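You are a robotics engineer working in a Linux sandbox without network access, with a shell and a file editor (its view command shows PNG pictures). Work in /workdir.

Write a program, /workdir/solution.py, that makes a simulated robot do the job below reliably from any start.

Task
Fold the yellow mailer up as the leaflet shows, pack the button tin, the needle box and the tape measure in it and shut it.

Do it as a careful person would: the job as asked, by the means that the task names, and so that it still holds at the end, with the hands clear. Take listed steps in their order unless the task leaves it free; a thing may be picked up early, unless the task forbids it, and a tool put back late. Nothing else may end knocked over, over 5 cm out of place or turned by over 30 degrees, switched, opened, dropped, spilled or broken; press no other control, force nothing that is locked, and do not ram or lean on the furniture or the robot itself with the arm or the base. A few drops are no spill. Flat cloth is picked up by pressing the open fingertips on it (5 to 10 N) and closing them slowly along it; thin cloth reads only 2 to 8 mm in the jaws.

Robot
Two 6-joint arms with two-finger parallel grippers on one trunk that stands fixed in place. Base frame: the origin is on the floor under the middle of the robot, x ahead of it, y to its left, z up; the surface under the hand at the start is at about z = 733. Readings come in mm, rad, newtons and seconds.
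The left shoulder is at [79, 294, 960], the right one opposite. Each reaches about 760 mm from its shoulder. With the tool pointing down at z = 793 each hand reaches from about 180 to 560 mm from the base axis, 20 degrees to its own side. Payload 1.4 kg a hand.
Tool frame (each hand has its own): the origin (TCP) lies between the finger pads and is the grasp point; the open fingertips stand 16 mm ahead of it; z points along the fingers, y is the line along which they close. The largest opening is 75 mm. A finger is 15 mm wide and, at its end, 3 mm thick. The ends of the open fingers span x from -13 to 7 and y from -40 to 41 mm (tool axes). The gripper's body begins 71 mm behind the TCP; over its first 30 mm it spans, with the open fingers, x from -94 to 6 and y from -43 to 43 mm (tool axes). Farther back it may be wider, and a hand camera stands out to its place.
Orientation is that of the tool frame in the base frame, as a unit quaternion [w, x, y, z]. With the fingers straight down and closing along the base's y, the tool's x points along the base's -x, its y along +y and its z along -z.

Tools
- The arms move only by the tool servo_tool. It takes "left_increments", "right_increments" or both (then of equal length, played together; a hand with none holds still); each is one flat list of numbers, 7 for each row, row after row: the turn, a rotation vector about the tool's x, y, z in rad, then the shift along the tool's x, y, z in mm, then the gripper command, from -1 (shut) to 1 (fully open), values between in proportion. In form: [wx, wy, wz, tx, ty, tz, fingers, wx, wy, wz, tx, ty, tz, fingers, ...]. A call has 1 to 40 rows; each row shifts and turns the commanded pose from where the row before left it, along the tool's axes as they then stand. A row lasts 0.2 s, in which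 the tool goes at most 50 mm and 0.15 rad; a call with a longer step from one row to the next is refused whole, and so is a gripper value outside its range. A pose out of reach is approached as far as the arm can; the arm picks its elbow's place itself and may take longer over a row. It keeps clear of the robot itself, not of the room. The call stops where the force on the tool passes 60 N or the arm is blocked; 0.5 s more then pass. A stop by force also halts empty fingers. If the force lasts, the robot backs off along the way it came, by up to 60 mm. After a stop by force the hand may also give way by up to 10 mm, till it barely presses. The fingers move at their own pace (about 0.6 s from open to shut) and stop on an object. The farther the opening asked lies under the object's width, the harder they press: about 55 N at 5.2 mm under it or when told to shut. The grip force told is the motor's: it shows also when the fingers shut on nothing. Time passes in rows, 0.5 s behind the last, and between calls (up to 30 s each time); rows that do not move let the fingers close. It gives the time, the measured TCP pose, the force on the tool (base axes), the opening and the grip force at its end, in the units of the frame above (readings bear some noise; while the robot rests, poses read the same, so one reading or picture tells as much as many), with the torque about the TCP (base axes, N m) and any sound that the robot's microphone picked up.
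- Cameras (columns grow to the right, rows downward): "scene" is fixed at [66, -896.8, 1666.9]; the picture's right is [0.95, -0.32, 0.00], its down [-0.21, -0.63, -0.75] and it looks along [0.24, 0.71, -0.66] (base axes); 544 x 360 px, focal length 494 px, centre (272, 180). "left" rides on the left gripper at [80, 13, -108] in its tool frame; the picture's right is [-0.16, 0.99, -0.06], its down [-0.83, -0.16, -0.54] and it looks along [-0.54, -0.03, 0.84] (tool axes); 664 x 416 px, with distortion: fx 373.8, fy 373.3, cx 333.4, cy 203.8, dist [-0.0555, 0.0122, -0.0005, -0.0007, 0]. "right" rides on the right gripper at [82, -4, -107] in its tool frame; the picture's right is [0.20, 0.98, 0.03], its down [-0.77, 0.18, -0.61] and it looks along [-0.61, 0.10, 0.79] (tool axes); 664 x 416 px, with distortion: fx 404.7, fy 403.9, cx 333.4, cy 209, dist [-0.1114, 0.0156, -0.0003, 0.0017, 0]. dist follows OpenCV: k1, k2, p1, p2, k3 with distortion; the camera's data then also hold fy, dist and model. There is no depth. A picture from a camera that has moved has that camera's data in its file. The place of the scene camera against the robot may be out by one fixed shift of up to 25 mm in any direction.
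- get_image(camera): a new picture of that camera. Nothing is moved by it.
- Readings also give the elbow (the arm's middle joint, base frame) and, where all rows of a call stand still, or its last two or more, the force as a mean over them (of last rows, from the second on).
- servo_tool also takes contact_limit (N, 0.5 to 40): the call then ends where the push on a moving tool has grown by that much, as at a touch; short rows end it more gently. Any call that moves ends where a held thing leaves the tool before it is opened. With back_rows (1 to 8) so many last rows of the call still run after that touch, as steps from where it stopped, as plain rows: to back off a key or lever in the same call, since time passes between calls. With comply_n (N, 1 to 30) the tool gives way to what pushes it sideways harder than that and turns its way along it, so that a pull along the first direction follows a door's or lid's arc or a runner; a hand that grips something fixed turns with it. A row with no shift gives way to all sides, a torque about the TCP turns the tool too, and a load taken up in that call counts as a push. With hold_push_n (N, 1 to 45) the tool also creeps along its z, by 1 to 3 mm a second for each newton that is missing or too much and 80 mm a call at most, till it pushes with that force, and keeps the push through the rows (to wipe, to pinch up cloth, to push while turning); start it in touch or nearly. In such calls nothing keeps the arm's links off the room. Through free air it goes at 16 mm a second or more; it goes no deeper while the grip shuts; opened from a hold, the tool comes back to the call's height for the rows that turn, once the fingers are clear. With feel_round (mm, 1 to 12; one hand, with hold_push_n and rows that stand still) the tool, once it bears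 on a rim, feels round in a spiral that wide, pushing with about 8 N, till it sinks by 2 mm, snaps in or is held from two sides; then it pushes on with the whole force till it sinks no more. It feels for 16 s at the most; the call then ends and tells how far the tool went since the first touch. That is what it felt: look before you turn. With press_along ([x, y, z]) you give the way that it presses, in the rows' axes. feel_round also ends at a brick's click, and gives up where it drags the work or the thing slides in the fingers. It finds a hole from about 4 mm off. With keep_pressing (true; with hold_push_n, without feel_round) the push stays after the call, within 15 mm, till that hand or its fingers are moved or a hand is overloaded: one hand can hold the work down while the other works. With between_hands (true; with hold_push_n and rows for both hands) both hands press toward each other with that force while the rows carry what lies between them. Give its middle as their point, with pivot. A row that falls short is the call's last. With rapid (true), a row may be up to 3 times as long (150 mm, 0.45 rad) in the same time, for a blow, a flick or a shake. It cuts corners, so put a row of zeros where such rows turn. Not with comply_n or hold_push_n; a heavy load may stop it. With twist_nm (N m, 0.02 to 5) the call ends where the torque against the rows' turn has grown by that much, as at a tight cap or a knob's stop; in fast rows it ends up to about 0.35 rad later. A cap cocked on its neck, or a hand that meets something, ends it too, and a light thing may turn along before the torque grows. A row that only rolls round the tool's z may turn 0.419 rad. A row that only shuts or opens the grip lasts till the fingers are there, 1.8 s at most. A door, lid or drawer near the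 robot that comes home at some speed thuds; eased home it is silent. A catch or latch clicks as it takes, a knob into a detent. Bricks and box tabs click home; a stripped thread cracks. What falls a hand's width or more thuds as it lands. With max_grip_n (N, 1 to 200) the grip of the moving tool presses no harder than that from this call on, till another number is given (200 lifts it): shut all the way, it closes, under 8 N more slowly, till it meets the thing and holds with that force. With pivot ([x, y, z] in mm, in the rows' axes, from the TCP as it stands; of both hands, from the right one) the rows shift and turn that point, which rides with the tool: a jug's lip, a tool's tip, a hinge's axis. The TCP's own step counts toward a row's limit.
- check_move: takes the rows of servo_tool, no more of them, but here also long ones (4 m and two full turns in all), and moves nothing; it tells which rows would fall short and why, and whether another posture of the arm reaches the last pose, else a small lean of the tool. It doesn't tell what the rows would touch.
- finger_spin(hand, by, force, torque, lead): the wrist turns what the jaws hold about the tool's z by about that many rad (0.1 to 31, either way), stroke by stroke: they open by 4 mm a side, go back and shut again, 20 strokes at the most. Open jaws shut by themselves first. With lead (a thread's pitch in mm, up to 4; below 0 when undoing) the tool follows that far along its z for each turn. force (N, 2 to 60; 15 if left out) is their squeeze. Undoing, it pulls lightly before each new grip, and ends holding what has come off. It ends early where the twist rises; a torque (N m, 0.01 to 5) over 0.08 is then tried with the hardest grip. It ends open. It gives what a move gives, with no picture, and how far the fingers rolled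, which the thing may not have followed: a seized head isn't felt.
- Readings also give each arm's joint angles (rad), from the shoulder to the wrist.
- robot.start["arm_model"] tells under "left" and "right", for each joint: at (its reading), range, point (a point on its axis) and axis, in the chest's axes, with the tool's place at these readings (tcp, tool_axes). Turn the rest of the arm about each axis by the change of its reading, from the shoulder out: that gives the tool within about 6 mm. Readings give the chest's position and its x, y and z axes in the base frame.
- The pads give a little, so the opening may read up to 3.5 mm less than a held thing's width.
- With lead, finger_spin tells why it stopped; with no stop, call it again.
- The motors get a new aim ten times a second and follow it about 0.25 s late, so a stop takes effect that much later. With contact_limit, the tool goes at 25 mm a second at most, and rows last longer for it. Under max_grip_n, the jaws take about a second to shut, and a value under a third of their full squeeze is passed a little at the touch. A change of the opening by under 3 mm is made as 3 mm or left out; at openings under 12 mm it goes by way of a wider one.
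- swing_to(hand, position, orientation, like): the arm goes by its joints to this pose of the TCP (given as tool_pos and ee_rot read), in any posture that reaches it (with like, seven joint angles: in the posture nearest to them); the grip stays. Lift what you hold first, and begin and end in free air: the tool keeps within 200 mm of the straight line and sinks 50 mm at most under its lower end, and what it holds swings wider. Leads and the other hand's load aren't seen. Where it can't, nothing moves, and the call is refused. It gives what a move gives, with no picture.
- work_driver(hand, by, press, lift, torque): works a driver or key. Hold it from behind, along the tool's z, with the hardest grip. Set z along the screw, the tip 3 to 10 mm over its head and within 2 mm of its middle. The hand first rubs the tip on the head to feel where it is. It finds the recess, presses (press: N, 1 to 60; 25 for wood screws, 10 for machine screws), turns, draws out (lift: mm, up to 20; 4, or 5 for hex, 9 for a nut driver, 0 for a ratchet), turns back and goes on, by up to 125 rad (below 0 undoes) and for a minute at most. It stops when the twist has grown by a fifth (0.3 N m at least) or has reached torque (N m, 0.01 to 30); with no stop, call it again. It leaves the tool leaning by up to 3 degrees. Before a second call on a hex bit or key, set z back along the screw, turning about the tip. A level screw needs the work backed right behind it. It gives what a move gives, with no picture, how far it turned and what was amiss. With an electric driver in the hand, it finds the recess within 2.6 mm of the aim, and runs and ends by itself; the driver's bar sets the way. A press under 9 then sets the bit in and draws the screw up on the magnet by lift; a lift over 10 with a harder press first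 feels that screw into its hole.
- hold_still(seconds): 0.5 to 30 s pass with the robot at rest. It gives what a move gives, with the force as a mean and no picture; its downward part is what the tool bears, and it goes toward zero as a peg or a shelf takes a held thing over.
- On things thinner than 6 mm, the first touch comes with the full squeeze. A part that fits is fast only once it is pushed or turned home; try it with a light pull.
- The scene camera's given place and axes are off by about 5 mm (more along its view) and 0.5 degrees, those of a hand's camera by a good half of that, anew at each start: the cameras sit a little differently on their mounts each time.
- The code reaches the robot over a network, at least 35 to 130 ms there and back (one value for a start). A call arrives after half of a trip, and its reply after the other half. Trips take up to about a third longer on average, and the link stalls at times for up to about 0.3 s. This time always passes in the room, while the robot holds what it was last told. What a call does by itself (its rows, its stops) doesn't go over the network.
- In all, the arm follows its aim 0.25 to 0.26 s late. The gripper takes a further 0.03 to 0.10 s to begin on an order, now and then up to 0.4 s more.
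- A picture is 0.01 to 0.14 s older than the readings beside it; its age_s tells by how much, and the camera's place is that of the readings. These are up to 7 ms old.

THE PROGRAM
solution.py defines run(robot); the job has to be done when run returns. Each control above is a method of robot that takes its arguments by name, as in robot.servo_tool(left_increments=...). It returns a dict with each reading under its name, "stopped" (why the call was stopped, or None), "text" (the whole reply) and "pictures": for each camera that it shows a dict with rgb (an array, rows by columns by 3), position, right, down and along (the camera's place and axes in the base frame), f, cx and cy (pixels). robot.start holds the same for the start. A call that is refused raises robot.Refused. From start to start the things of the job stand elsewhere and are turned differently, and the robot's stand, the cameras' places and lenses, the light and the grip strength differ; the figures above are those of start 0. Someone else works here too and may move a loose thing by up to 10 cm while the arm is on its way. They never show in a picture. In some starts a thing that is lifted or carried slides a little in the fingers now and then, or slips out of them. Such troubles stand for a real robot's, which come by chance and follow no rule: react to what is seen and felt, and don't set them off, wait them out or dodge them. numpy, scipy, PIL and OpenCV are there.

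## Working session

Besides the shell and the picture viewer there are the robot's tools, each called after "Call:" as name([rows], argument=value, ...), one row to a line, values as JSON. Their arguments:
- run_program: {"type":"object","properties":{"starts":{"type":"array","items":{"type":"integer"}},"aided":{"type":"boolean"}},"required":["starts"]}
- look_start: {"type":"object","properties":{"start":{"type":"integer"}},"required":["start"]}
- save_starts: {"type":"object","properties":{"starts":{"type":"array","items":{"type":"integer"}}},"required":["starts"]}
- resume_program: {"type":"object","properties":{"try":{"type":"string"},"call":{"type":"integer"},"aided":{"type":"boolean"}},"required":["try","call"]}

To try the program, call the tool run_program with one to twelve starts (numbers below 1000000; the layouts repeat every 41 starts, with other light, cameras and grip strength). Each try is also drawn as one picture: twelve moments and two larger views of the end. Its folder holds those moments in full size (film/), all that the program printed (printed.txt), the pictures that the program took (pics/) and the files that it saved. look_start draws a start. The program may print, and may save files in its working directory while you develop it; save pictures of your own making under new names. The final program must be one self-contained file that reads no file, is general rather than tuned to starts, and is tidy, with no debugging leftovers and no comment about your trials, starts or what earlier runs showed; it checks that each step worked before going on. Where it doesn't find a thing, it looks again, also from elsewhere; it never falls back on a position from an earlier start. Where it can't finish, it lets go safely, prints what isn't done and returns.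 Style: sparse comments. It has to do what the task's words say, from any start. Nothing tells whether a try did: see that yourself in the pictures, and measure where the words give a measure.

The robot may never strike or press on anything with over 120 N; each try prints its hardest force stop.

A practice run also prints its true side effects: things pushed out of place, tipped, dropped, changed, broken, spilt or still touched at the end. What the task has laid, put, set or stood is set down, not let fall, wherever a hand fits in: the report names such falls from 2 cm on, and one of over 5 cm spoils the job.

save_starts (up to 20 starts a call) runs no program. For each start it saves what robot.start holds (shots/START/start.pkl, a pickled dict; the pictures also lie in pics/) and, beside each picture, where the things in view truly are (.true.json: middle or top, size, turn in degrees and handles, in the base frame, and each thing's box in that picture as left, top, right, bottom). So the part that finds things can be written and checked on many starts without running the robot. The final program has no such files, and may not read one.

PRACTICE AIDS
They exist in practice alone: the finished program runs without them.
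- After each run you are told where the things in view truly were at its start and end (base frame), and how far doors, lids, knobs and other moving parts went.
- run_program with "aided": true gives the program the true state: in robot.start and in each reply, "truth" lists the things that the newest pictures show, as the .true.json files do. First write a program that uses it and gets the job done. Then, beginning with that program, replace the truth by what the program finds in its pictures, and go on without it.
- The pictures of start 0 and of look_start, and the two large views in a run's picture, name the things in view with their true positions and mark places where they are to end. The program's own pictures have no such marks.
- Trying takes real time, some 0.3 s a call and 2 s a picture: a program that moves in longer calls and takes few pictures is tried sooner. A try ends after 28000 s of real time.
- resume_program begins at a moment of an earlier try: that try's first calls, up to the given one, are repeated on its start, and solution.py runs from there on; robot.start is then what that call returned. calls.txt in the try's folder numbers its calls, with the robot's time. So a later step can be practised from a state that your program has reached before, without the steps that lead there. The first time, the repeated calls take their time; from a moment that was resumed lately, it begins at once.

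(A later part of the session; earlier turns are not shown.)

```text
truly, parts that move: yellow mailer front wall turns from 90 (shut) to 0 (open) degrees: 0 at the start, 0 to 146.5 on the way, 89.1 at the end; yellow mailer right front ear turns from 90 (shut) to 0 (open) degrees: -0 at the start, -27.9 to 152.4 on the way, 89.5 at the end; yellow mailer right outer wall turns from 90 (shut) to 0 (open) degrees: -0 at the start, -0 to 90.5 on the way, 89.5 at the end; yellow mailer right wall top turns from 90 (shut) to 0 (open) degrees: 0 at the start, 0 to 99.6 on the way, 93.2 at the end; yellow mailer back wall turns from 90 (shut) to 0 (open) degrees: -0 at the start, -0 to 91.4 on the way, 91.4 at the end; yellow mailer right back ear turns from 90 (shut) to 0 (open) degrees: 0 at the start, 0 to 152.3 on the way, 89.5 at the end; yellow mailer right inner wall turns from 90 (shut) to 0 (open) degrees: 0 at the start, 0 to 99.8 on the way, 86 at the end; yellow mailer left front ear turns from 90 (shut) to 0 (open) degrees: -0 at the start, -27.9 to 156 on the way, 89.5 at the end
the mailer is folded, packed and shut

start 121: the program ran to its end; ended at 1472 s after 951 calls; force stops 0; side effects: none; picture: runs/168_start121/film.png
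truly, at the start (base frame, mm): yellow mailer middle [322.0, -16.0, 722.0], turned -4.0 degrees; button tin middle [330.0, -239.0, 733.0], turned -27.0 degrees; yellow mailer inside top [322.0, -12.0, 724.0], turned -4.0 degrees; needle box middle [427.0, 341.0, 730.0], turned 53.0 degrees; tape measure middle [234.0, 400.0, 730.0], turned -136.0 degrees; yellow mailer front wall middle [315.0, -102.0, 722.0], turned to 0.0 degrees (shut 90.0, open 0.0); yellow mailer left outer wall middle [196.0, -7.0, 722.0], turned to -0.0 degrees (shut 90.0, open 0.0); yellow mailer left front ear middle [195.0, -92.0, 722.0], turned to -0.0 degrees (shut 90.0, open 0.0); yellow mailer left wall top middle [165.0, -4.0, 722.0], turned to -0.0 degrees (shut 90.0, open 0.0); yellow mailer back wall middle [328.0, 71.0, 722.0], turned to -0.0 degrees (shut 90.0, open 0.0); yellow mailer left back ear middle [207.0, 78.0, 722.0], turned to 0.0 degrees (shut 90.0, open 0.0); yellow mailer left inner wall middle [135.0, -2.0, 722.0], turned to -0.0 degrees (shut 90.0, open 0.0); yellow mailer right outer wall middle [447.0, -25.0, 722.0], turned to -0.0 degrees (shut 90.0, open 0.0); yellow mailer right front ear middle [436.0, -110.0, 722.0], turned to -0.0 degrees (shut 90.0, open 0.0); yellow mailer right back ear middle [449.0, 60.0, 722.0], turned to 0.0 degrees (shut 90.0, open 0.0); yellow mailer lid middle [334.0, 155.0, 722.0], turned to -0.0 degrees (shut 90.0, open 0.0)
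truly, at the end (base frame, mm): yellow mailer middle [403.0, 0.0, 722.0], turned -86.0 degrees; yellow mailer left wall top middle [396.0, 95.0, 777.0], turned to 92.3 degrees (shut 90.0, open 0.0); yellow mailer right wall top middle [410.0, -95.0, 777.0], turned to 92.7 degrees (shut 90.0, open 0.0); yellow mailer left outer wall middle [396.0, 99.0, 750.0], turned to 89.5 degrees (shut 90.0, open 0.0); yellow mailer right outer wall middle [410.0, -98.0, 750.0], turned to 89.5 degrees (shut 90.0, open 0.0); yellow mailer left lid wing middle [397.0, 88.0, 755.0], turned to 88.9 degrees (shut 90.0, open 0.0); yellow mailer right lid wing middle [409.0, -87.0, 755.0], turned to 88.9 degrees (shut 90.0, open 0.0); yellow mailer left inner wall middle [397.0, 92.0, 750.0], turned to 86.9 degrees (shut 90.0, open 0.0); yellow mailer right inner wall middle [409.0, -91.0, 750.0], turned to 86.5 degrees (shut 90.0, open 0.0); yellow mailer lid middle [403.0, 0.0, 775.0], turned to 91.1 degrees (shut 90.0, open 0.0); yellow mailer front wall middle [344.0, -4.0, 749.0], turned to 89.2 degrees (shut 90.0, open 0.0); yellow mailer tuck flap middle [347.0, -4.0, 748.0], turned to 88.5 degrees (shut 90.0, open 0.0); yellow mailer back wall middle [461.0, 4.0, 750.0], turned to 91.2 degrees (shut 90.0, open 0.0); leaflet middle [720.0, 101.0, 853.0], turned -76.0 degrees
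truly, parts that move: yellow mailer front wall turns from 90 (shut) to 0 (open) degrees: 0 at the start, 0 to 146.5 on the way, 89.2 at the end; yellow mailer left outer wall turns from 90 (shut) to 0 (open) degrees: -0 at the start, -0 to 90.5 on the way, 89.5 at the end; yellow mailer left front ear turns from 90 (shut) to 0 (open) degrees: -0 at the start, -27.9 to 152.4 on the way, 89.5 at the end; yellow mailer left wall top turns from 90 (shut) to 0 (open) degrees: -0 at the start, -0 to 99.5 on the way, 92.3 at the end; yellow mailer back wall turns from 90 (shut) to 0 (open) degrees: -0 at the start, -0 to 91.4 on the way, 91.2 at the end; yellow mailer left back ear turns from 90 (shut) to 0 (open) degrees: 0 at the start, 0 to 153.5 on the way, 89.5 at the end; yellow mailer left inner wall turns from 90 (shut) to 0 (open) degrees: -0 at the start, -0 to 110 on the way, 86.9 at the end; yellow mailer right outer wall turns from 90 (shut) to 0 (open) degrees: -0 at the start, -0 to 90.5 on the way, 89.5 at the end
the mailer is folded, packed and shut

start 122: the program ran to its end; ended at 1514 s after 965 calls; force stops 0; side effects: none; picture: runs/168_start122/film.png
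truly, at the start (base frame, mm): yellow mailer middle [398.0, -146.0, 732.0], turned 129.0 degrees; button tin middle [538.0, 235.0, 742.0], turned 111.0 degrees; yellow mailer inside top [395.0, -149.0, 733.0], turned 129.0 degrees; needle box middle [439.0, -414.0, 740.0], turned 17.0 degrees; tape measure middle [469.0, 343.0, 740.0], turned -164.0 degrees; yellow mailer right inner wall middle [280.0, -1.0, 732.0], turned to 0.0 degrees (shut 90.0, open 0.0); yellow mailer right front ear middle [388.0, 1.0, 732.0], turned to -0.0 degrees (shut 90.0, open 0.0); yellow mailer right wall top middle [299.0, -25.0, 732.0], turned to 0.0 degrees (shut 90.0, open 0.0); yellow mailer right outer wall middle [318.0, -49.0, 732.0], turned to -0.0 degrees (shut 90.0, open 0.0); yellow mailer back wall middle [331.0, -201.0, 732.0], turned to -0.0 degrees (shut 90.0, open 0.0); yellow mailer right back ear middle [256.0, -107.0, 732.0], turned to 0.0 degrees (shut 90.0, open 0.0); yellow mailer lid middle [266.0, -255.0, 732.0], turned to -0.0 degrees (shut 90.0, open 0.0); yellow mailer right lid wing middle [197.0, -173.0, 732.0], turned to 0.0 degrees (shut 90.0, open 0.0); yellow mailer front wall middle [465.0, -92.0, 732.0], turned to 0.0 degrees (shut 90.0, open 0.0); yellow mailer tuck flap middle [203.0, -306.0, 732.0], turned to -0.0 degrees (shut 90.0, open 0.0); yellow mailer left back ear middle [409.0, -294.0, 732.0], turned to 0.0 degrees (shut 90.0, open 0.0)
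truly, at the end (base frame, mm): yellow mailer middle [394.0, -2.0, 732.0], turned -87.0 degrees; yellow mailer left wall top middle [389.0, 93.0, 787.0], turned to 93.6 degrees (shut 90.0, open 0.0); yellow mailer right wall top middle [398.0, -97.0, 787.0], turned to 92.3 degrees (shut 90.0, open 0.0); yellow mailer left outer wall middle [389.0, 96.0, 759.0], turned to 89.5 degrees (shut 90.0, open 0.0); yellow mailer left lid wing middle [390.0, 85.0, 764.0], turned to 88.9 degrees (shut 90.0, open 0.0); yellow mailer right outer wall middle [398.0, -100.0, 759.0], turned to 89.5 degrees (shut 90.0, open 0.0); yellow mailer right lid wing middle [398.0, -89.0, 764.0], turned to 88.9 degrees (shut 90.0, open 0.0); yellow mailer left inner wall middle [389.0, 89.0, 759.0], turned to 85.6 degrees (shut 90.0, open 0.0); yellow mailer right inner wall middle [398.0, -93.0, 759.0], turned to 86.9 degrees (shut 90.0, open 0.0); yellow mailer lid middle [394.0, -2.0, 784.0], turned to 91.5 degrees (shut 90.0, open 0.0); yellow mailer front wall middle [334.0, -5.0, 759.0], turned to 89.3 degrees (shut 90.0, open 0.0); yellow mailer tuck flap middle [337.0, -5.0, 758.0], turned to 88.0 degrees (shut 90.0, open 0.0); yellow mailer back wall middle [452.0, 1.0, 759.0], turned to 90.8 degrees (shut 90.0, open 0.0)
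truly, parts that move: yellow mailer right inner wall turns from 90 (shut) to 0 (open) degrees: 0 at the start, 0 to 110.1 on the way, 86.9 at the end; yellow mailer right front ear turns from 90 (shut) to 0 (open) degrees: -0 at the start, -30.5 to 156.4 on the way, 89.5 at the end; yellow mailer right wall top turns from 90 (shut) to 0 (open) degrees: 0 at the start, 0 to 99.2 on the way, 92.3 at the end; yellow mailer right outer wall turns from 90 (shut) to 0 (open) degrees: -0 at the start, -0 to 90.5 on the way, 89.5 at the end; yellow mailer back wall turns from 90 (shut) to 0 (open) degrees: -0 at the start, -0 to 91.4 on the way, 90.8 at the end; yellow mailer right back ear turns from 90 (shut) to 0 (open) degrees: 0 at the start, 0 to 153.6 on the way, 89.5 at the end; yellow mailer lid turns from 90 (shut) to 0 (open) degrees: -0 at the start, -3.2 to 91.5 on the way, 91.5 at the end; yellow mailer right lid wing turns from 90 (shut) to 0 (open) degrees: 0 at the start, 0 to 150.7 on the way, 88.9 at the end
the mailer is folded, packed and shut

start 123: the program ran to its end; ended at 1460 s after 882 calls; force stops 0; side effects: none; picture: runs/168_start123/film.png
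truly, at the start (base frame, mm): yellow mailer middle [418.0, -3.0, 735.0], turned -28.0 degrees; button tin middle [293.0, 209.0, 746.0], turned -171.0 degrees; yellow mailer inside top [420.0, 1.0, 736.0], turned -28.0 degrees; needle box middle [635.0, 321.0, 744.0], turned 172.0 degrees; tape measure middle [477.0, -244.0, 743.0], turned -159.0 degrees; yellow mailer left back ear middle [351.0, 129.0, 735.0], turned to 0.0 degrees (shut 90.0, open 0.0); yellow mailer front wall middle [378.0, -79.0, 735.0], turned to 0.0 degrees (shut 90.0, open 0.0); yellow mailer left lid wing middle [404.0, 200.0, 735.0], turned to 0.0 degrees (shut 90.0, open 0.0); yellow mailer left front ear middle [271.0, -22.0, 735.0], turned to -0.0 degrees (shut 90.0, open 0.0); yellow mailer left wall top middle [279.0, 70.0, 735.0], turned to 0.0 degrees (shut 90.0, open 0.0); yellow mailer left outer wall middle [306.0, 56.0, 735.0], turned to -0.0 degrees (shut 90.0, open 0.0); yellow mailer left inner wall middle [252.0, 84.0, 735.0], turned to 0.0 degrees (shut 90.0, open 0.0); yellow mailer lid middle [498.0, 149.0, 735.0], turned to -0.0 degrees (shut 90.0, open 0.0); yellow mailer back wall middle [458.0, 74.0, 735.0], turned to -0.0 degrees (shut 90.0, open 0.0); yellow mailer right front ear middle [485.0, -135.0, 735.0], turned to -0.0 degrees (shut 90.0, open 0.0); yellow mailer tuck flap middle [536.0, 221.0, 735.0], turned to -0.0 degrees (shut 90.0, open 0.0)
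truly, at the end (base frame, mm): yellow mailer middle [394.0, -10.0, 735.0], turned -86.0 degrees; yellow mailer left wall top middle [388.0, 85.0, 790.0], turned to 92.7 degrees (shut 90.0, open 0.0); yellow mailer right wall top middle [400.0, -105.0, 790.0], turned to 92.9 degrees (shut 90.0, open 0.0); yellow mailer left outer wall middle [388.0, 88.0, 763.0], turned to 89.5 degrees (shut 90.0, open 0.0); yellow mailer left lid wing middle [389.0, 77.0, 767.0], turned to 88.9 degrees (shut 90.0, open 0.0); yellow mailer left inner wall middle [388.0, 81.0, 762.0], turned to 86.6 degrees (shut 90.0, open 0.0); yellow mailer right outer wall middle [400.0, -108.0, 763.0], turned to 89.5 degrees (shut 90.0, open 0.0); yellow mailer right lid wing middle [400.0, -97.0, 767.0], turned to 88.9 degrees (shut 90.0, open 0.0); yellow mailer right inner wall middle [400.0, -101.0, 762.0], turned to 86.4 degrees (shut 90.0, open 0.0); yellow mailer lid middle [395.0, -10.0, 787.0], turned to 91.3 degrees (shut 90.0, open 0.0); yellow mailer front wall middle [335.0, -14.0, 762.0], turned to 89.4 degrees (shut 90.0, open 0.0); yellow mailer tuck flap middle [338.0, -14.0, 761.0], turned to 88.3 degrees (shut 90.0, open 0.0); yellow mailer back wall middle [453.0, -6.0, 762.0], turned to 91.0 degrees (shut 90.0, open 0.0)
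truly, parts that move: yellow mailer left back ear turns from 90 (shut) to 0 (open) degrees: 0 at the start, 0 to 150.3 on the way, 89.5 at the end; yellow mailer front wall turns from 90 (shut) to 0 (open) degrees: 0 at the start, 0 to 146.8 on the way, 89.4 at the end; yellow mailer left lid wing turns from 90 (shut) to 0 (open) degrees: 0 at the start, -0.9 to 153.4 on the way, 88.9 at the end; yellow mailer left front ear turns from 90 (shut) to 0 (open) degrees: -0 at the start, -27.9 to 158.6 on the way, 89.5 at the end; yellow mailer left wall top turns from 90 (shut) to 0 (open) degrees: 0 at the start, 0 to 99.6 on the way, 92.7 at the end; yellow mailer left outer wall turns from 90 (shut) to 0 (open) degrees: -0 at the start, -0 to 90.5 on the way, 89.5 at the end; yellow mailer left inner wall turns from 90 (shut) to 0 (open) degrees: 0 at the start, 0 to 109.2 on the way, 86.6 at the end; yellow mailer lid turns from 90 (shut) to 0 (open) degrees: -0 at the start, -3.1 to 91.3 on the way, 91.3 at the end
the mailer is folded, packed and shut

start 124: the program ran to its end; ended at 1484 s after 939 calls; force stops 0; side effects: none; picture: runs/168_start124/film.png
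truly, at the start (base frame, mm): yellow mailer middle [433.0, 0.0, 728.0], turned -83.0 degrees; button tin middle [448.0, 339.0, 739.0], turned -164.0 degrees; yellow mailer inside top [437.0, 1.0, 730.0], turned -83.0 degrees; needle box middle [546.0, 213.0, 738.0], turned 33.0 degrees; tape measure middle [559.0, -429.0, 736.0], turned 149.0 degrees; yellow mailer left inner wall middle [410.0, 186.0, 728.0], turned to 0.0 degrees (shut 90.0, open 0.0); yellow mailer left wall top middle [413.0, 156.0, 728.0], turned to 0.0 degrees (shut 90.0, open 0.0); yellow mailer left front ear middle [333.0, 109.0, 728.0], turned to -0.0 degrees (shut 90.0, open 0.0); yellow mailer left outer wall middle [417.0, 125.0, 728.0], turned to -0.0 degrees (shut 90.0, open 0.0); yellow mailer left back ear middle [502.0, 131.0, 728.0], turned to 0.0 degrees (shut 90.0, open 0.0); yellow mailer front wall middle [348.0, -11.0, 728.0], turned to 0.0 degrees (shut 90.0, open 0.0); yellow mailer right front ear middle [364.0, -130.0, 728.0], turned to -0.0 degrees (shut 90.0, open 0.0); yellow mailer back wall middle [519.0, 11.0, 728.0], turned to -0.0 degrees (shut 90.0, open 0.0); yellow mailer left lid wing middle [591.0, 128.0, 728.0], turned to 0.0 degrees (shut 90.0, open 0.0); yellow mailer right outer wall middle [449.0, -125.0, 728.0], turned to -0.0 degrees (shut 90.0, open 0.0); yellow mailer right wall top middle [453.0, -155.0, 728.0], turned to 0.0 degrees (shut 90.0, open 0.0)
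truly, at the end (base frame, mm): yellow mailer middle [384.0, -9.0, 728.0], turned -88.0 degrees; yellow mailer right wall top middle [388.0, -104.0, 783.0], turned to 92.5 degrees (shut 90.0, open 0.0); yellow mailer left wall top middle [380.0, 86.0, 783.0], turned to 93.5 degrees (shut 90.0, open 0.0); yellow mailer right outer wall middle [388.0, -108.0, 756.0], turned to 89.5 degrees (shut 90.0, open 0.0); yellow mailer left outer wall middle [380.0, 89.0, 756.0], turned to 89.5 degrees (shut 90.0, open 0.0); yellow mailer right lid wing middle [387.0, -97.0, 761.0], turned to 88.9 degrees (shut 90.0, open 0.0); yellow mailer left lid wing middle [380.0, 78.0, 761.0], turned to 88.9 degrees (shut 90.0, open 0.0); yellow mailer right inner wall middle [388.0, -101.0, 756.0], turned to 86.8 degrees (shut 90.0, open 0.0); yellow mailer left inner wall middle [380.0, 82.0, 756.0], turned to 85.8 degrees (shut 90.0, open 0.0); yellow mailer lid middle [384.0, -9.0, 781.0], turned to 90.9 degrees (shut 90.0, open 0.0); yellow mailer front wall middle [325.0, -12.0, 756.0], turned to 89.1 degrees (shut 90.0, open 0.0); yellow mailer tuck flap middle [328.0, -12.0, 755.0], turned to 88.6 degrees (shut 90.0, open 0.0); yellow mailer back wall middle [442.0, -7.0, 756.0], turned to 91.4 degrees (shut 90.0, open 0.0)
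truly, parts that move: yellow mailer left inner wall turns from 90 (shut) to 0 (open) degrees: 0 at the start, 0 to 110 on the way, 85.8 at the end; yellow mailer left wall top turns from 90 (shut) to 0 (open) degrees: 0 at the start, 0 to 99.4 on the way, 93.5 at the end; yellow mailer left front ear turns from 90 (shut) to 0 (open) degrees: -0 at the start, -25.6 to 155.9 on the way, 89.5 at the end; yellow mailer left outer wall turns from 90 (shut) to 0 (open) degrees: -0 at the start, -0 to 90.5 on the way, 89.5 at the end; yellow mailer left back ear turns from 90 (shut) to 0 (open) degrees: 0 at the start, 0 to 151.4 on the way, 89.5 at the end; yellow mailer front wall turns from 90 (shut) to 0 (open) degrees: 0 at the start, 0 to 145.4 on the way, 89.1 at the end; yellow mailer right front ear turns from 90 (shut) to 0 (open) degrees: -0 at the start, -25.6 to 152.6 on the way, 89.5 at the end; yellow mailer back wall turns from 90 (shut) to 0 (open) degrees: -0 at the start, -0 to 91.4 on the way, 91.4 at the end
the mailer is folded, packed and shut

start 125: the program ran to its end; ended at 1442 s after 937 calls; force stops 0; side effects: none; picture: runs/168_start125/film.png
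truly, at the start (base frame, mm): yellow mailer middle [437.0, -53.0, 734.0], turned 151.0 degrees; button tin middle [419.0, -336.0, 743.0], turned -101.0 degrees; yellow mailer inside top [435.0, -57.0, 735.0], turned 151.0 degrees; needle box middle [426.0, 322.0, 742.0], turned 106.0 degrees; tape measure middle [273.0, 272.0, 742.0], turned -146.0 degrees; yellow mailer right back ear middle [289.0, -69.0, 734.0], turned to 0.0 degrees (shut 90.0, open 0.0); yellow mailer right lid wing middle [259.0, -152.0, 734.0], turned to 0.0 degrees (shut 90.0, open 0.0); yellow mailer back wall middle [394.0, -129.0, 734.0], turned to -0.0 degrees (shut 90.0, open 0.0); yellow mailer right outer wall middle [327.0, 8.0, 734.0], turned to -0.0 degrees (shut 90.0, open 0.0); yellow mailer lid middle [353.0, -203.0, 734.0], turned to -0.0 degrees (shut 90.0, open 0.0); yellow mailer right wall top middle [300.0, 23.0, 734.0], turned to 0.0 degrees (shut 90.0, open 0.0); yellow mailer right inner wall middle [273.0, 38.0, 734.0], turned to 0.0 degrees (shut 90.0, open 0.0); yellow mailer tuck flap middle [313.0, -274.0, 734.0], turned to -0.0 degrees (shut 90.0, open 0.0); yellow mailer right front ear middle [373.0, 80.0, 734.0], turned to -0.0 degrees (shut 90.0, open 0.0); yellow mailer front wall middle [479.0, 22.0, 734.0], turned to 0.0 degrees (shut 90.0, open 0.0); yellow mailer left lid wing middle [446.0, -257.0, 734.0], turned to 0.0 degrees (shut 90.0, open 0.0)
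truly, at the end (base frame, mm): yellow mailer middle [400.0, 2.0, 734.0], turned -87.0 degrees; yellow mailer right wall top middle [406.0, -93.0, 789.0], turned to 92.1 degrees (shut 90.0, open 0.0); yellow mailer left wall top middle [395.0, 98.0, 789.0], turned to 93.1 degrees (shut 90.0, open 0.0); yellow mailer right outer wall middle [406.0, -96.0, 762.0], turned to 89.5 degrees (shut 90.0, open 0.0); yellow mailer right lid wing middle [405.0, -85.0, 766.0], turned to 88.9 degrees (shut 90.0, open 0.0); yellow mailer right inner wall middle [405.0, -89.0, 762.0], turned to 87.1 degrees (shut 90.0, open 0.0); yellow mailer left outer wall middle [395.0, 101.0, 762.0], turned to 89.5 degrees (shut 90.0, open 0.0); yellow mailer left inner wall middle [395.0, 94.0, 762.0], turned to 86.1 degrees (shut 90.0, open 0.0); yellow mailer lid middle [401.0, 2.0, 787.0], turned to 91.1 degrees (shut 90.0, open 0.0); yellow mailer front wall middle [341.0, -1.0, 761.0], turned to 89.2 degrees (shut 90.0, open 0.0); yellow mailer tuck flap middle [344.0, -1.0, 760.0], turned to 88.5 degrees (shut 90.0, open 0.0); yellow mailer back wall middle [459.0, 6.0, 762.0], turned to 91.2 degrees (shut 90.0, open 0.0)
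truly, parts that move: yellow mailer right back ear turns from 90 (shut) to 0 (open) degrees: 0 at the start, 0 to 154.9 on the way, 89.5 at the end; yellow mailer right lid wing turns from 90 (shut) to 0 (open) degrees: 0 at the start, 0 to 148 on the way, 88.9 at the end; yellow mailer back wall turns from 90 (shut) to 0 (open) degrees: -0 at the start, -0 to 91.4 on the way, 91.2 at the end; yellow mailer right outer wall turns from 90 (shut) to 0 (open) degrees: -0 at the start, -0 to 90.5 on the way, 89.5 at the end; yellow mailer lid turns from 90 (shut) to 0 (open) degrees: -0 at the start, -1.8 to 91.1 on the way, 91.1 at the end; yellow mailer right wall top turns from 90 (shut) to 0 (open) degrees: 0 at the start, 0 to 99.7 on the way, 92.1 at the end; yellow mailer right inner wall turns from 90 (shut) to 0 (open) degrees: 0 at the start, 0 to 107.2 on the way, 87.1 at the end; yellow mailer tuck flap turns from 90 (shut) to 0 (open) degrees: -0 at the start, -1.7 to 117.6 on the way, 88.5 at the end
the mailer is folded, packed and shut

start 126: the program ran to its end; ended at 1517 s after 955 calls; force stops 1, the hardest at 60 N; side effects: none; picture: runs/168_start126/film.png
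truly, at the start (base frame, mm): yellow mailer middle [318.0, -76.0, 722.0], turned -117.0 degrees; button tin middle [369.0, -339.0, 733.0], turned -159.0 degrees; yellow mailer inside top [322.0, -78.0, 724.0], turned -117.0 degrees; needle box middle [561.0, 268.0, 731.0], turned -28.0 degrees; tape measure middle [339.0, 230.0, 730.0], turned -120.0 degrees; yellow mailer back wall middle [395.0, -116.0, 722.0], turned to -0.0 degrees (shut 90.0, open 0.0); yellow mailer left front ear middle [298.0, 70.0, 722.0], turned to -0.0 degrees (shut 90.0, open 0.0); yellow mailer right outer wall middle [260.0, -188.0, 722.0], turned to -0.0 degrees (shut 90.0, open 0.0); yellow mailer front wall middle [241.0, -37.0, 722.0], turned to 0.0 degrees (shut 90.0, open 0.0); yellow mailer right back ear middle [338.0, -223.0, 722.0], turned to 0.0 degrees (shut 90.0, open 0.0); yellow mailer right wall top middle [246.0, -216.0, 722.0], turned to 0.0 degrees (shut 90.0, open 0.0); yellow mailer right front ear middle [187.0, -145.0, 722.0], turned to -0.0 degrees (shut 90.0, open 0.0); yellow mailer left outer wall middle [376.0, 35.0, 722.0], turned to -0.0 degrees (shut 90.0, open 0.0); yellow mailer left wall top middle [390.0, 63.0, 722.0], turned to 0.0 degrees (shut 90.0, open 0.0); yellow mailer right inner wall middle [232.0, -243.0, 722.0], turned to 0.0 degrees (shut 90.0, open 0.0); yellow mailer lid middle [470.0, -155.0, 722.0], turned to -0.0 degrees (shut 90.0, open 0.0)
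truly, at the end (base frame, mm): yellow mailer middle [394.0, -4.0, 722.0], turned -86.0 degrees; yellow mailer left wall top middle [388.0, 91.0, 777.0], turned to 92.6 degrees (shut 90.0, open 0.0); yellow mailer right wall top middle [400.0, -99.0, 777.0], turned to 91.9 degrees (shut 90.0, open 0.0); yellow mailer left outer wall middle [388.0, 94.0, 750.0], turned to 89.5 degrees (shut 90.0, open 0.0); yellow mailer right outer wall middle [401.0, -102.0, 750.0], turned to 89.5 degrees (shut 90.0, open 0.0); yellow mailer right lid wing middle [400.0, -91.0, 755.0], turned to 88.9 degrees (shut 90.0, open 0.0); yellow mailer left inner wall middle [388.0, 87.0, 750.0], turned to 86.6 degrees (shut 90.0, open 0.0); yellow mailer right inner wall middle [400.0, -95.0, 750.0], turned to 87.4 degrees (shut 90.0, open 0.0); yellow mailer lid middle [395.0, -4.0, 775.0], turned to 91.0 degrees (shut 90.0, open 0.0); yellow mailer front wall middle [335.0, -8.0, 749.0], turned to 89.2 degrees (shut 90.0, open 0.0); yellow mailer tuck flap middle [338.0, -8.0, 748.0], turned to 88.5 degrees (shut 90.0, open 0.0); yellow mailer back wall middle [452.0, 0.0, 750.0], turned to 91.3 degrees (shut 90.0, open 0.0)
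truly, parts that move: yellow mailer back wall turns from 90 (shut) to 0 (open) degrees: -0 at the start, -0 to 91.4 on the way, 91.3 at the end; yellow mailer left front ear turns from 90 (shut) to 0 (open) degrees: -0 at the start, -27.9 to 160 on the way, 89.5 at the end; yellow mailer right outer wall turns from 90 (shut) to 0 (open) degrees: -0 at the start, -0 to 90.5 on the way, 89.5 at the end; yellow mailer front wall turns from 90 (shut) to 0 (open) degrees: 0 at the start, 0 to 146.6 on the way, 89.2 at the end; yellow mailer right back ear turns from 90 (shut) to 0 (open) degrees: 0 at the start, 0 to 149.2 on the way, 89.5 at the end; yellow mailer right wall top turns from 90 (shut) to 0 (open) degrees: 0 at the start, 0 to 98.8 on the way, 91.9 at the end; yellow mailer right front ear turns from 90 (shut) to 0 (open) degrees: -0 at the start, -27.9 to 147.7 on the way, 89.5 at the end; yellow mailer left outer wall turns from 90 (shut) to 0 (open) degrees: -0 at the start, -0 to 90.5 on the way, 89.5 at the end
needle box: a move was cut short: stopped in row 3 (left hand): the held thing left the tool; the commanded pose is now the measured one
trouble: a move was cut short: stopped in row 2 (left hand): the force on the tool passed its limit at 60 N (the readings are from after the stop); the commanded pose is now the measured one
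the mailer is folded, packed and shut

start 127: the program ran to its end; ended at 1533 s after 1010 calls; force stops 0; side effects: none; picture: runs/168_start127/film.png
truly, at the start (base frame, mm): yellow mailer middle [360.0, 58.0, 727.0], turned -43.0 degrees; button tin middle [295.0, 305.0, 737.0], turned -67.0 degrees; yellow mailer inside top [363.0, 61.0, 729.0], turned -43.0 degrees; needle box middle [454.0, 328.0, 736.0], turned 25.0 degrees; tape measure middle [537.0, -203.0, 735.0], turned -159.0 degrees; yellow mailer left back ear middle [330.0, 203.0, 727.0], turned to 0.0 degrees (shut 90.0, open 0.0); yellow mailer front wall middle [301.0, -5.0, 727.0], turned to 0.0 degrees (shut 90.0, open 0.0); yellow mailer left lid wing middle [400.0, 258.0, 727.0], turned to 0.0 degrees (shut 90.0, open 0.0); yellow mailer left wall top middle [246.0, 166.0, 727.0], turned to 0.0 degrees (shut 90.0, open 0.0); yellow mailer left outer wall middle [268.0, 144.0, 727.0], turned to -0.0 degrees (shut 90.0, open 0.0); yellow mailer left inner wall middle [223.0, 186.0, 727.0], turned to 0.0 degrees (shut 90.0, open 0.0); yellow mailer left front ear middle [213.0, 79.0, 727.0], turned to -0.0 degrees (shut 90.0, open 0.0); yellow mailer right front ear middle [390.0, -87.0, 727.0], turned to -0.0 degrees (shut 90.0, open 0.0); yellow mailer back wall middle [419.0, 121.0, 727.0], turned to -0.0 degrees (shut 90.0, open 0.0); yellow mailer lid middle [477.0, 183.0, 727.0], turned to -0.0 degrees (shut 90.0, open 0.0); yellow mailer right outer wall middle [452.0, -28.0, 727.0], turned to -0.0 degrees (shut 90.0, open 0.0)
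truly, at the end (base frame, mm): yellow mailer middle [385.0, 1.0, 727.0], turned -85.0 degrees; yellow mailer right wall top middle [394.0, -94.0, 782.0], turned to 92.3 degrees (shut 90.0, open 0.0); yellow mailer left wall top middle [377.0, 96.0, 782.0], turned to 92.7 degrees (shut 90.0, open 0.0); yellow mailer right front ear middle [360.0, -97.0, 754.0], turned to 89.5 degrees (shut 90.0, open 0.0); yellow mailer right outer wall middle [394.0, -97.0, 755.0], turned to 89.5 degrees (shut 90.0, open 0.0); yellow mailer left outer wall middle [377.0, 99.0, 755.0], turned to 89.5 degrees (shut 90.0, open 0.0); yellow mailer right lid wing middle [393.0, -86.0, 760.0], turned to 89.4 degrees (shut 90.0, open 0.0); yellow mailer right inner wall middle [393.0, -90.0, 755.0], turned to 87.0 degrees (shut 90.0, open 0.0); yellow mailer left inner wall middle [377.0, 92.0, 755.0], turned to 86.6 degrees (shut 90.0, open 0.0); yellow mailer lid middle [386.0, 1.0, 780.0], turned to 91.0 degrees (shut 90.0, open 0.0); yellow mailer front wall middle [326.0, -4.0, 755.0], turned to 89.1 degrees (shut 90.0, open 0.0); yellow mailer tuck flap middle [329.0, -4.0, 754.0], turned to 88.6 degrees (shut 90.0, open 0.0); yellow mailer back wall middle [443.0, 6.0, 755.0], turned to 91.3 degrees (shut 90.0, open 0.0)
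truly, parts that move: yellow mailer left back ear turns from 90 (shut) to 0 (open) degrees: 0 at the start, 0 to 152.8 on the way, 89.5 at the end; yellow mailer front wall turns from 90 (shut) to 0 (open) degrees: 0 at the start, 0 to 146 on the way, 89.1 at the end; yellow mailer left lid wing turns from 90 (shut) to 0 (open) degrees: 0 at the start, -0.2 to 148.6 on the way, 88.9 at the end; yellow mailer left wall top turns from 90 (shut) to 0 (open) degrees: 0 at the start, 0 to 99.7 on the way, 92.7 at the end; yellow mailer left outer wall turns from 90 (shut) to 0 (open) degrees: -0 at the start, -0 to 90.5 on the way, 89.5 at the end; yellow mailer left inner wall turns from 90 (shut) to 0 (open) degrees: 0 at the start, 0 to 110.1 on the way, 86.6 at the end; yellow mailer left front ear turns from 90 (shut) to 0 (open) degrees: -0 at the start, -27.4 to 154.2 on the way, 89.5 at the end; yellow mailer right front ear turns from 90 (shut) to 0 (open) degrees: -0 at the start, -27.4 to 155.6 on the way, 89.5 at the end
the mailer is folded, packed and shut

start 128: the program ran to its end; ended at 1461 s after 928 calls; force stops 0; side effects: none; picture: runs/168_start128/film.png
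truly, at the start (base frame, mm): yellow mailer middle [391.0, -244.0, 727.0], turned 21.0 degrees; button tin middle [266.0, 151.0, 737.0], turned 96.0 degrees; yellow mailer inside top [389.0, -241.0, 728.0], turned 21.0 degrees; needle box middle [343.0, 87.0, 735.0], turned 140.0 degrees; tape measure middle [327.0, -454.0, 735.0], turned 141.0 degrees; yellow mailer tuck flap middle [300.0, -9.0, 727.0], turned to -0.0 degrees (shut 90.0, open 0.0); yellow mailer lid middle [329.0, -84.0, 727.0], turned to -0.0 degrees (shut 90.0, open 0.0); yellow mailer left lid wing middle [229.0, -122.0, 727.0], turned to 0.0 degrees (shut 90.0, open 0.0); yellow mailer left front ear middle [309.0, -367.0, 727.0], turned to -0.0 degrees (shut 90.0, open 0.0); yellow mailer right lid wing middle [428.0, -44.0, 727.0], turned to 0.0 degrees (shut 90.0, open 0.0); yellow mailer left outer wall middle [273.0, -290.0, 727.0], turned to -0.0 degrees (shut 90.0, open 0.0); yellow mailer left wall top middle [245.0, -301.0, 727.0], turned to 0.0 degrees (shut 90.0, open 0.0); yellow mailer left inner wall middle [216.0, -312.0, 727.0], turned to 0.0 degrees (shut 90.0, open 0.0); yellow mailer back wall middle [360.0, -163.0, 727.0], turned to -0.0 degrees (shut 90.0, open 0.0); yellow mailer left back ear middle [247.0, -208.0, 727.0], turned to 0.0 degrees (shut 90.0, open 0.0); yellow mailer front wall middle [422.0, -325.0, 727.0], turned to 0.0 degrees (shut 90.0, open 0.0)
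truly, at the end (base frame, mm): yellow mailer middle [402.0, 9.0, 727.0], turned -89.0 degrees; yellow mailer left wall top middle [400.0, 105.0, 782.0], turned to 92.6 degrees (shut 90.0, open 0.0); yellow mailer right wall top middle [404.0, -86.0, 782.0], turned to 91.8 degrees (shut 90.0, open 0.0); yellow mailer left outer wall middle [400.0, 108.0, 755.0], turned to 89.5 degrees (shut 90.0, open 0.0); yellow mailer right outer wall middle [404.0, -89.0, 755.0], turned to 89.5 degrees (shut 90.0, open 0.0); yellow mailer right lid wing middle [404.0, -78.0, 759.0], turned to 88.9 degrees (shut 90.0, open 0.0); yellow mailer left inner wall middle [400.0, 101.0, 755.0], turned to 86.6 degrees (shut 90.0, open 0.0); yellow mailer right inner wall middle [404.0, -82.0, 755.0], turned to 87.5 degrees (shut 90.0, open 0.0); yellow mailer lid middle [403.0, 9.0, 780.0], turned to 91.1 degrees (shut 90.0, open 0.0); yellow mailer front wall middle [343.0, 8.0, 754.0], turned to 89.2 degrees (shut 90.0, open 0.0); yellow mailer tuck flap middle [346.0, 8.0, 753.0], turned to 88.5 degrees (shut 90.0, open 0.0); yellow mailer back wall middle [461.0, 11.0, 755.0], turned to 91.2 degrees (shut 90.0, open 0.0); leaflet middle [741.0, -47.0, 858.0], turned -88.0 degrees
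truly, parts that move: yellow mailer tuck flap turns from 90 (shut) to 0 (open) degrees: -0 at the start, -0.7 to 110.2 on the way, 88.5 at the end; yellow mailer lid turns from 90 (shut) to 0 (open) degrees: -0 at the start, -1.5 to 91.1 on the way, 91.1 at the end; yellow mailer left lid wing turns from 90 (shut) to 0 (open) degrees: 0 at the start, -0.4 to 148.2 on the way, 88.9 at the end; yellow mailer left front ear turns from 90 (shut) to 0 (open) degrees: -0 at the start, -24.9 to 157.9 on the way, 89.5 at the end; yellow mailer right lid wing turns from 90 (shut) to 0 (open) degrees: 0 at the start, 0 to 148.4 on the way, 88.9 at the end; yellow mailer left outer wall turns from 90 (shut) to 0 (open) degrees: -0 at the start, -0 to 90.5 on the way, 89.5 at the end; yellow mailer left wall top turns from 90 (shut) to 0 (open) degrees: 0 at the start, 0 to 99.3 on the way, 92.6 at the end; yellow mailer left inner wall turns from 90 (shut) to 0 (open) degrees: 0 at the start, 0 to 110.1 on the way, 86.6 at the end
the mailer is folded, packed and shut

start 129: the program ran to its end; ended at 1389 s after 884 calls; force stops 0; side effects: none; picture: runs/168_start129/film.png
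truly, at the start (base frame, mm): yellow mailer middle [454.0, -165.0, 724.0], turned -90.0 degrees; button tin middle [509.0, 110.0, 734.0], turned -124.0 degrees; yellow mailer inside top [458.0, -165.0, 726.0], turned -90.0 degrees; needle box middle [326.0, 190.0, 732.0], turned -86.0 degrees; tape measure middle [598.0, -379.0, 733.0], turned -142.0 degrees; yellow mailer front wall middle [368.0, -165.0, 724.0], turned to 0.0 degrees (shut 90.0, open 0.0); yellow mailer right front ear middle [368.0, -286.0, 724.0], turned to -0.0 degrees (shut 90.0, open 0.0); yellow mailer right outer wall middle [453.0, -291.0, 724.0], turned to -0.0 degrees (shut 90.0, open 0.0); yellow mailer right wall top middle [453.0, -322.0, 724.0], turned to 0.0 degrees (shut 90.0, open 0.0); yellow mailer left front ear middle [370.0, -44.0, 724.0], turned to -0.0 degrees (shut 90.0, open 0.0); yellow mailer right inner wall middle [453.0, -353.0, 724.0], turned to 0.0 degrees (shut 90.0, open 0.0); yellow mailer left outer wall middle [455.0, -39.0, 724.0], turned to -0.0 degrees (shut 90.0, open 0.0); yellow mailer back wall middle [541.0, -166.0, 724.0], turned to -0.0 degrees (shut 90.0, open 0.0); yellow mailer right back ear middle [539.0, -287.0, 724.0], turned to 0.0 degrees (shut 90.0, open 0.0); yellow mailer left wall top middle [455.0, -9.0, 724.0], turned to 0.0 degrees (shut 90.0, open 0.0); yellow mailer left inner wall middle [455.0, 22.0, 724.0], turned to 0.0 degrees (shut 90.0, open 0.0)
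truly, at the end (base frame, mm): yellow mailer middle [404.0, 7.0, 724.0], turned -88.0 degrees; yellow mailer left wall top middle [400.0, 103.0, 779.0], turned to 92.7 degrees (shut 90.0, open 0.0); yellow mailer right wall top middle [408.0, -88.0, 779.0], turned to 93.1 degrees (shut 90.0, open 0.0); yellow mailer left outer wall middle [400.0, 106.0, 752.0], turned to 89.5 degrees (shut 90.0, open 0.0); yellow mailer left lid wing middle [400.0, 94.0, 757.0], turned to 90.9 degrees (shut 90.0, open 0.0); yellow mailer right outer wall middle [408.0, -91.0, 752.0], turned to 89.5 degrees (shut 90.0, open 0.0); yellow mailer left inner wall middle [400.0, 99.0, 752.0], turned to 86.6 degrees (shut 90.0, open 0.0); yellow mailer right lid wing middle [407.0, -79.0, 757.0], turned to 90.9 degrees (shut 90.0, open 0.0); yellow mailer right inner wall middle [408.0, -84.0, 752.0], turned to 86.1 degrees (shut 90.0, open 0.0); yellow mailer lid middle [404.0, 7.0, 777.0], turned to 90.9 degrees (shut 90.0, open 0.0); yellow mailer front wall middle [345.0, 5.0, 752.0], turned to 89.1 degrees (shut 90.0, open 0.0); yellow mailer back wall middle [462.0, 10.0, 752.0], turned to 91.4 degrees (shut 90.0, open 0.0)
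truly, parts that move: yellow mailer front wall turns from 90 (shut) to 0 (open) degrees: 0 at the start, 0 to 146.8 on the way, 89.1 at the end; yellow mailer right front ear turns from 90 (shut) to 0 (open) degrees: -0 at the start, -27.9 to 160.4 on the way, 89.5 at the end; yellow mailer right outer wall turns from 90 (shut) to 0 (open) degrees: -0 at the start, -0 to 90.6 on the way, 89.5 at the end; yellow mailer right wall top turns from 90 (shut) to 0 (open) degrees: 0 at the start, 0 to 99.2 on the way, 93.1 at the end; yellow mailer left front ear turns from 90 (shut) to 0 (open) degrees: -0 at the start, -27.9 to 159.4 on the way, 89.5 at the end; yellow mailer right inner wall turns from 90 (shut) to 0 (open) degrees: 0 at the start, 0 to 99.3 on the way, 86.1 at the end; yellow mailer left outer wall turns from 90 (shut) to 0 (open) degrees: -0 at the start, -0 to 90.5 on the way, 89.5 at the end; yellow mailer back wall turns from 90 (shut) to 0 (open) degrees: -0 at the start, -0 to 91.4 on the way, 91.4 at the end
the mailer is folded, packed and shut
```

```bash
cd /workdir && cmp solution.py keep/final3.py && echo same && wc -l solution.py && ls runs/168_start120 && cat runs/168_start120/printed.txt | tail -20 && grep -n "max_grip" runs/168_start120/calls.txt | head -80
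```

```text
same
2096 solution.py
calls.txt
film
film.png
pics
printed.txt
solution.py
the mailer is folded, packed and shut
```

```bash
cd /workdir && grep -n "def grip_lightly" -A60 src/bench.py; grep -n "def grasp_at" -A90 src/setup.py
```

```text
75:    def grip_lightly(self, s, width, least):
76-        """Tries ever narrower openings till the thing is felt, since a force limit is passed at the touch."""
77-        enough = 1.9
78-        for gap in np.arange(width + 4.2, least - 2, -0.3):
79-            self.rig.play({HAND[s]: [self.aim(s).moved(gap=gap + more) for more in (4.5, 4.5, 0)]}, max_grip_n=200)
80-            force = self.rig.last[HAND[s] + '_grasp_force']
81-            if force > enough:
82-                break
83-            # The first touch reads high, as it also shifts the thing.
84-            if force > 0.3:
85-                enough = 1.2
86-        return self.at(s).gap
87-
88-    def loosen(self, s, gap):
89-        self.grip(s, gap, 4.5)
90-        self.grip(s, gap)
91-
92-    def lift(self, s, z=100):
93-        aim = self.aim(s)
94-        if aim.push.any() or aim.p[2] < self.box['z'] + z - 1:
95-            tops = [aim.moved(rz(homeward(s, aim.p)) @ vec(back, 0, max(0, self.box['z'] + z - aim.p[2])))
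96-                    for back in range(0, 70, 10)]
97-            self.go({s: [aim.moved(), next((top for top in tops if self.rig.reaches(HAND[s], top)), tops[0])]})
98-
99-    def let_go(self, s, gap=30):
100-        self.rig.carried.pop(HAND[s], None)
101-        self.go({s: self.at(s).moved(gap=self.aim(s).gap)}, rest=2)
102-        free = self.aim(s).moved(gap=max(gap, self.aim(s).gap))
103-        self.go({s: [free, free, free.moved(-50 * free.R[:, 2])]}, max_grip_n=200)
104-
105-    def come_round(self, s):
106-        """Lifts a hand; from far behind the upright lid, it also comes back by the side."""
107-        self.lift(s)
108-        if self.box['back'] > 45 and self.aim(s).p[0] > self.box['x'] + 150:
109-            self.withdraw(s)
110-
111-    def park(self, *sides, post=0):
112-        for s in sides:
113-            self.come_round(s)
114-        shift = np.clip(origin(self.box) - (WORK, 0, 0), (-70, -30, 0), (50, 30, 0))
115-        self.go({s: self.rig.detour(HAND[s], self.fixed(s, *self.posts[post]).moved(shift)) for s in sides}, 180)
116-        for s in sides:
117-            if HAND[s] in self.rig.adrift:
118-                self.rig.resync(HAND[s])
119-
120-    def withdraw(self, s):
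121-        self.lift(s)
122-        self.go({s: self.rig.detour(HAND[s], self.fixed(s, (370, -90, 150), (-90, 0, 0), 75))}, 180)
123-
124-    def views(self, *sides):
125-        self.rig.wait(0.5)
126-        return [self.sight.view(HAND[s]) for s in sides]
127-
128-    def tour(self, stops):
129-        views = []
130-        for s in HAND:
131-            self.come_round(s)
132-        for stop in stops:
133-            self.go({s: self.rig.detour(HAND[s], self.fixed(s, *stop)) for s in HAND}, 200)
134-            views += self.views(*HAND)
135-        return views
201:    def grasp_at(self, thing, bearing, tilt, lean=0):
202-        gap = min(75, 2 * thing.half[1] + 36)
203-        deeper = np.interp(tilt, (25, 40, 45, 48), (0, 4, 0, 22 - 1.17 * thing.half[0]))
204-        R = rz(bearing) @ rx(lean) @ stance(0, 180, tilt)
205-        return Pose(thing.p + rz(bearing) @ vec(-deeper, 0, 6 + gap / 2 * abs(R[2, 1])), R, gap)
206-
207-    def grasps(self, thing, tilts, leans=(0,)):
208-        """The ways to take a thing, best first: side, tilt and pose."""
209-        others = np.concatenate([np.r_[t.outline(), [t.p]] for t in self.things.values() if t.name != thing.name])
210-        options = []
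211-        for s in HAND:
212-            home = homeward(s, thing.p)
213-            for bearing in home + np.arange(-105, 106, 15) if thing.round else (thing.yaw, thing.yaw + 180):
214-                for rank, tilt in enumerate(tilts):
215-                    for lean in leans:
216-                        pose = self.grasp_at(thing, bearing, tilt, lean)
217-                        near = abs((others - thing.p) @ rz(bearing))[:, :2] - (24, pose.gap / 2 + 12)
218-                        cost = (abs(wrap(bearing - home)) / 90 + rank + abs(lean) / 2 + s * thing.p[1] / 30
219-                                + max(0, 8 - near.max(1).min()))
220-                        options.append((cost, s, tilt, pose))
221-        for _, s, tilt, pose in sorted(options, key=lambda option: option[0]):
222-            if self.rig.reaches(HAND[s], pose, hover(pose)) and all(map(self.spares_mailer, (pose, hover(pose)))):
223-                yield s, tilt, pose
224-
225-    def sighted(self, thing, views, z=None):
226-        masks = [~tones(view, self.box['z']).bare & (view.card == 0) for view in views]
227-        if z is None:
228-            near = (np.linalg.norm((GRID - thing.p)[..., :2], axis=2) < 130) & (self.table.distance > 10)
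229-            score, seen = find_things(views, self.box['z'], near)[thing.name]
230-            guess = seen if score > 0.45 else thing
231-        else:
232-            guess = Thing(thing.name, vec(*thing.p[:2], z), thing.yaw)
233-        seen, share = fit_thing(views, masks, guess)
234-        return seen if share > 0.85 else None
235-
236-    def seek(self, name):
237-        for stops in (OVERVIEW, OVERVIEW[::-1]):
238-            score, self.things[name] = find_things(self.tour(stops), self.box['z'], self.table.distance > 10)[name]
239-            if score > 0.45:
240-                return self.park(*HAND)
241-        raise Trouble('the %s is not to be found' % name)
242-
243-    def inspect(self, s, thing, pose):
244-        """Brings a hand over the pose at which it would take a thing; gives the thing as it is seen from there."""
245-        self.withdraw(-s)
246-        self.lift(s)
247-        if abs(pose.p[0] - self.aim(s).p[0]) > 220:
248-            self.withdraw(s)
249-        self.go({s: self.rig.detour(HAND[s], hover(pose))}, 180)
250-        return self.sighted(thing, self.views(s))
251-
252-    def pick(self, name, plan):
253-        """Takes a thing in the way that plan chooses for it as it is last seen; gives that choice."""
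254-        for n in range(7):
255-            if n == 4:
256-                self.seek(name)
257-            thing = self.things[name]
258-            choice = plan(thing)
259-            if not choice:
260-                return None
261-            s, pose = choice[:2]
262-            seen = self.inspect(s, thing, pose)
263-            if not seen:
264-                self.seek(name)
265-                continue
266-            self.things[name], twist = seen, 0 if seen.round else wrap(2 * (seen.yaw - thing.yaw)) / 2
267-            if np.linalg.norm(seen.p - thing.p) > 10 or abs(twist) > 8:
268-                continue
269-            pose = Pose(pose.p + seen.p - thing.p, rz(twist) @ pose.R, pose.gap)
270-            self.go({s: pose.moved(36 * UP)}, 70)
271-            self.rig.settle(HAND[s], within=3)
272-            self.go({s: pose.moved(6 * UP)}, 70)
273-            self.go({s: pose.moved(-4 * UP, push=-5 * UP)}, 30, rest=2)
274-            # The touch tells the table's height here, and with it a close picture places the thing exactly.
275-            rise = self.at(s).lowest() - seen.p[2]
276-            close = rise < 13 and self.sighted(seen, self.views(s), seen.p[2] + rise)
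277-            if close and stretched(pose):
278-                # From so low a picture tells only the bearing, so the hand goes as far out as it can.
279-                ahead = unit(pose.R[:, 2] * (1, 1, 0))
280-                close.p += (10 - (close.p - seen.p) @ ahead) * ahead
281-                for _ in range(15):
282-                    close.p -= ahead * (self.rig.joints(HAND[s], pose.moved(close.p - seen.p))[1] < 0.03)
283-            if close and np.linalg.norm((close.p - seen.p)[:2]) < 18:
284-                self.go({s: pose.moved(close.p - seen.p)}, 40, rest=1)
285-                self.rig.settle(HAND[s], within=1.5)
286-                # A box may also lie on its narrow side.
287-                width, least = 2 * seen.half[1], 0.8 * (2 * seen.half[1] if seen.round else seen.height)
288-                if least < (self.grip(s, force=7.5) if seen.round else self.grip_lightly(s, width, least)) < 1.17 * width:
289-                    return choice
290-            self.loosen(s, pose.gap)
291-            self.lift(s)
```

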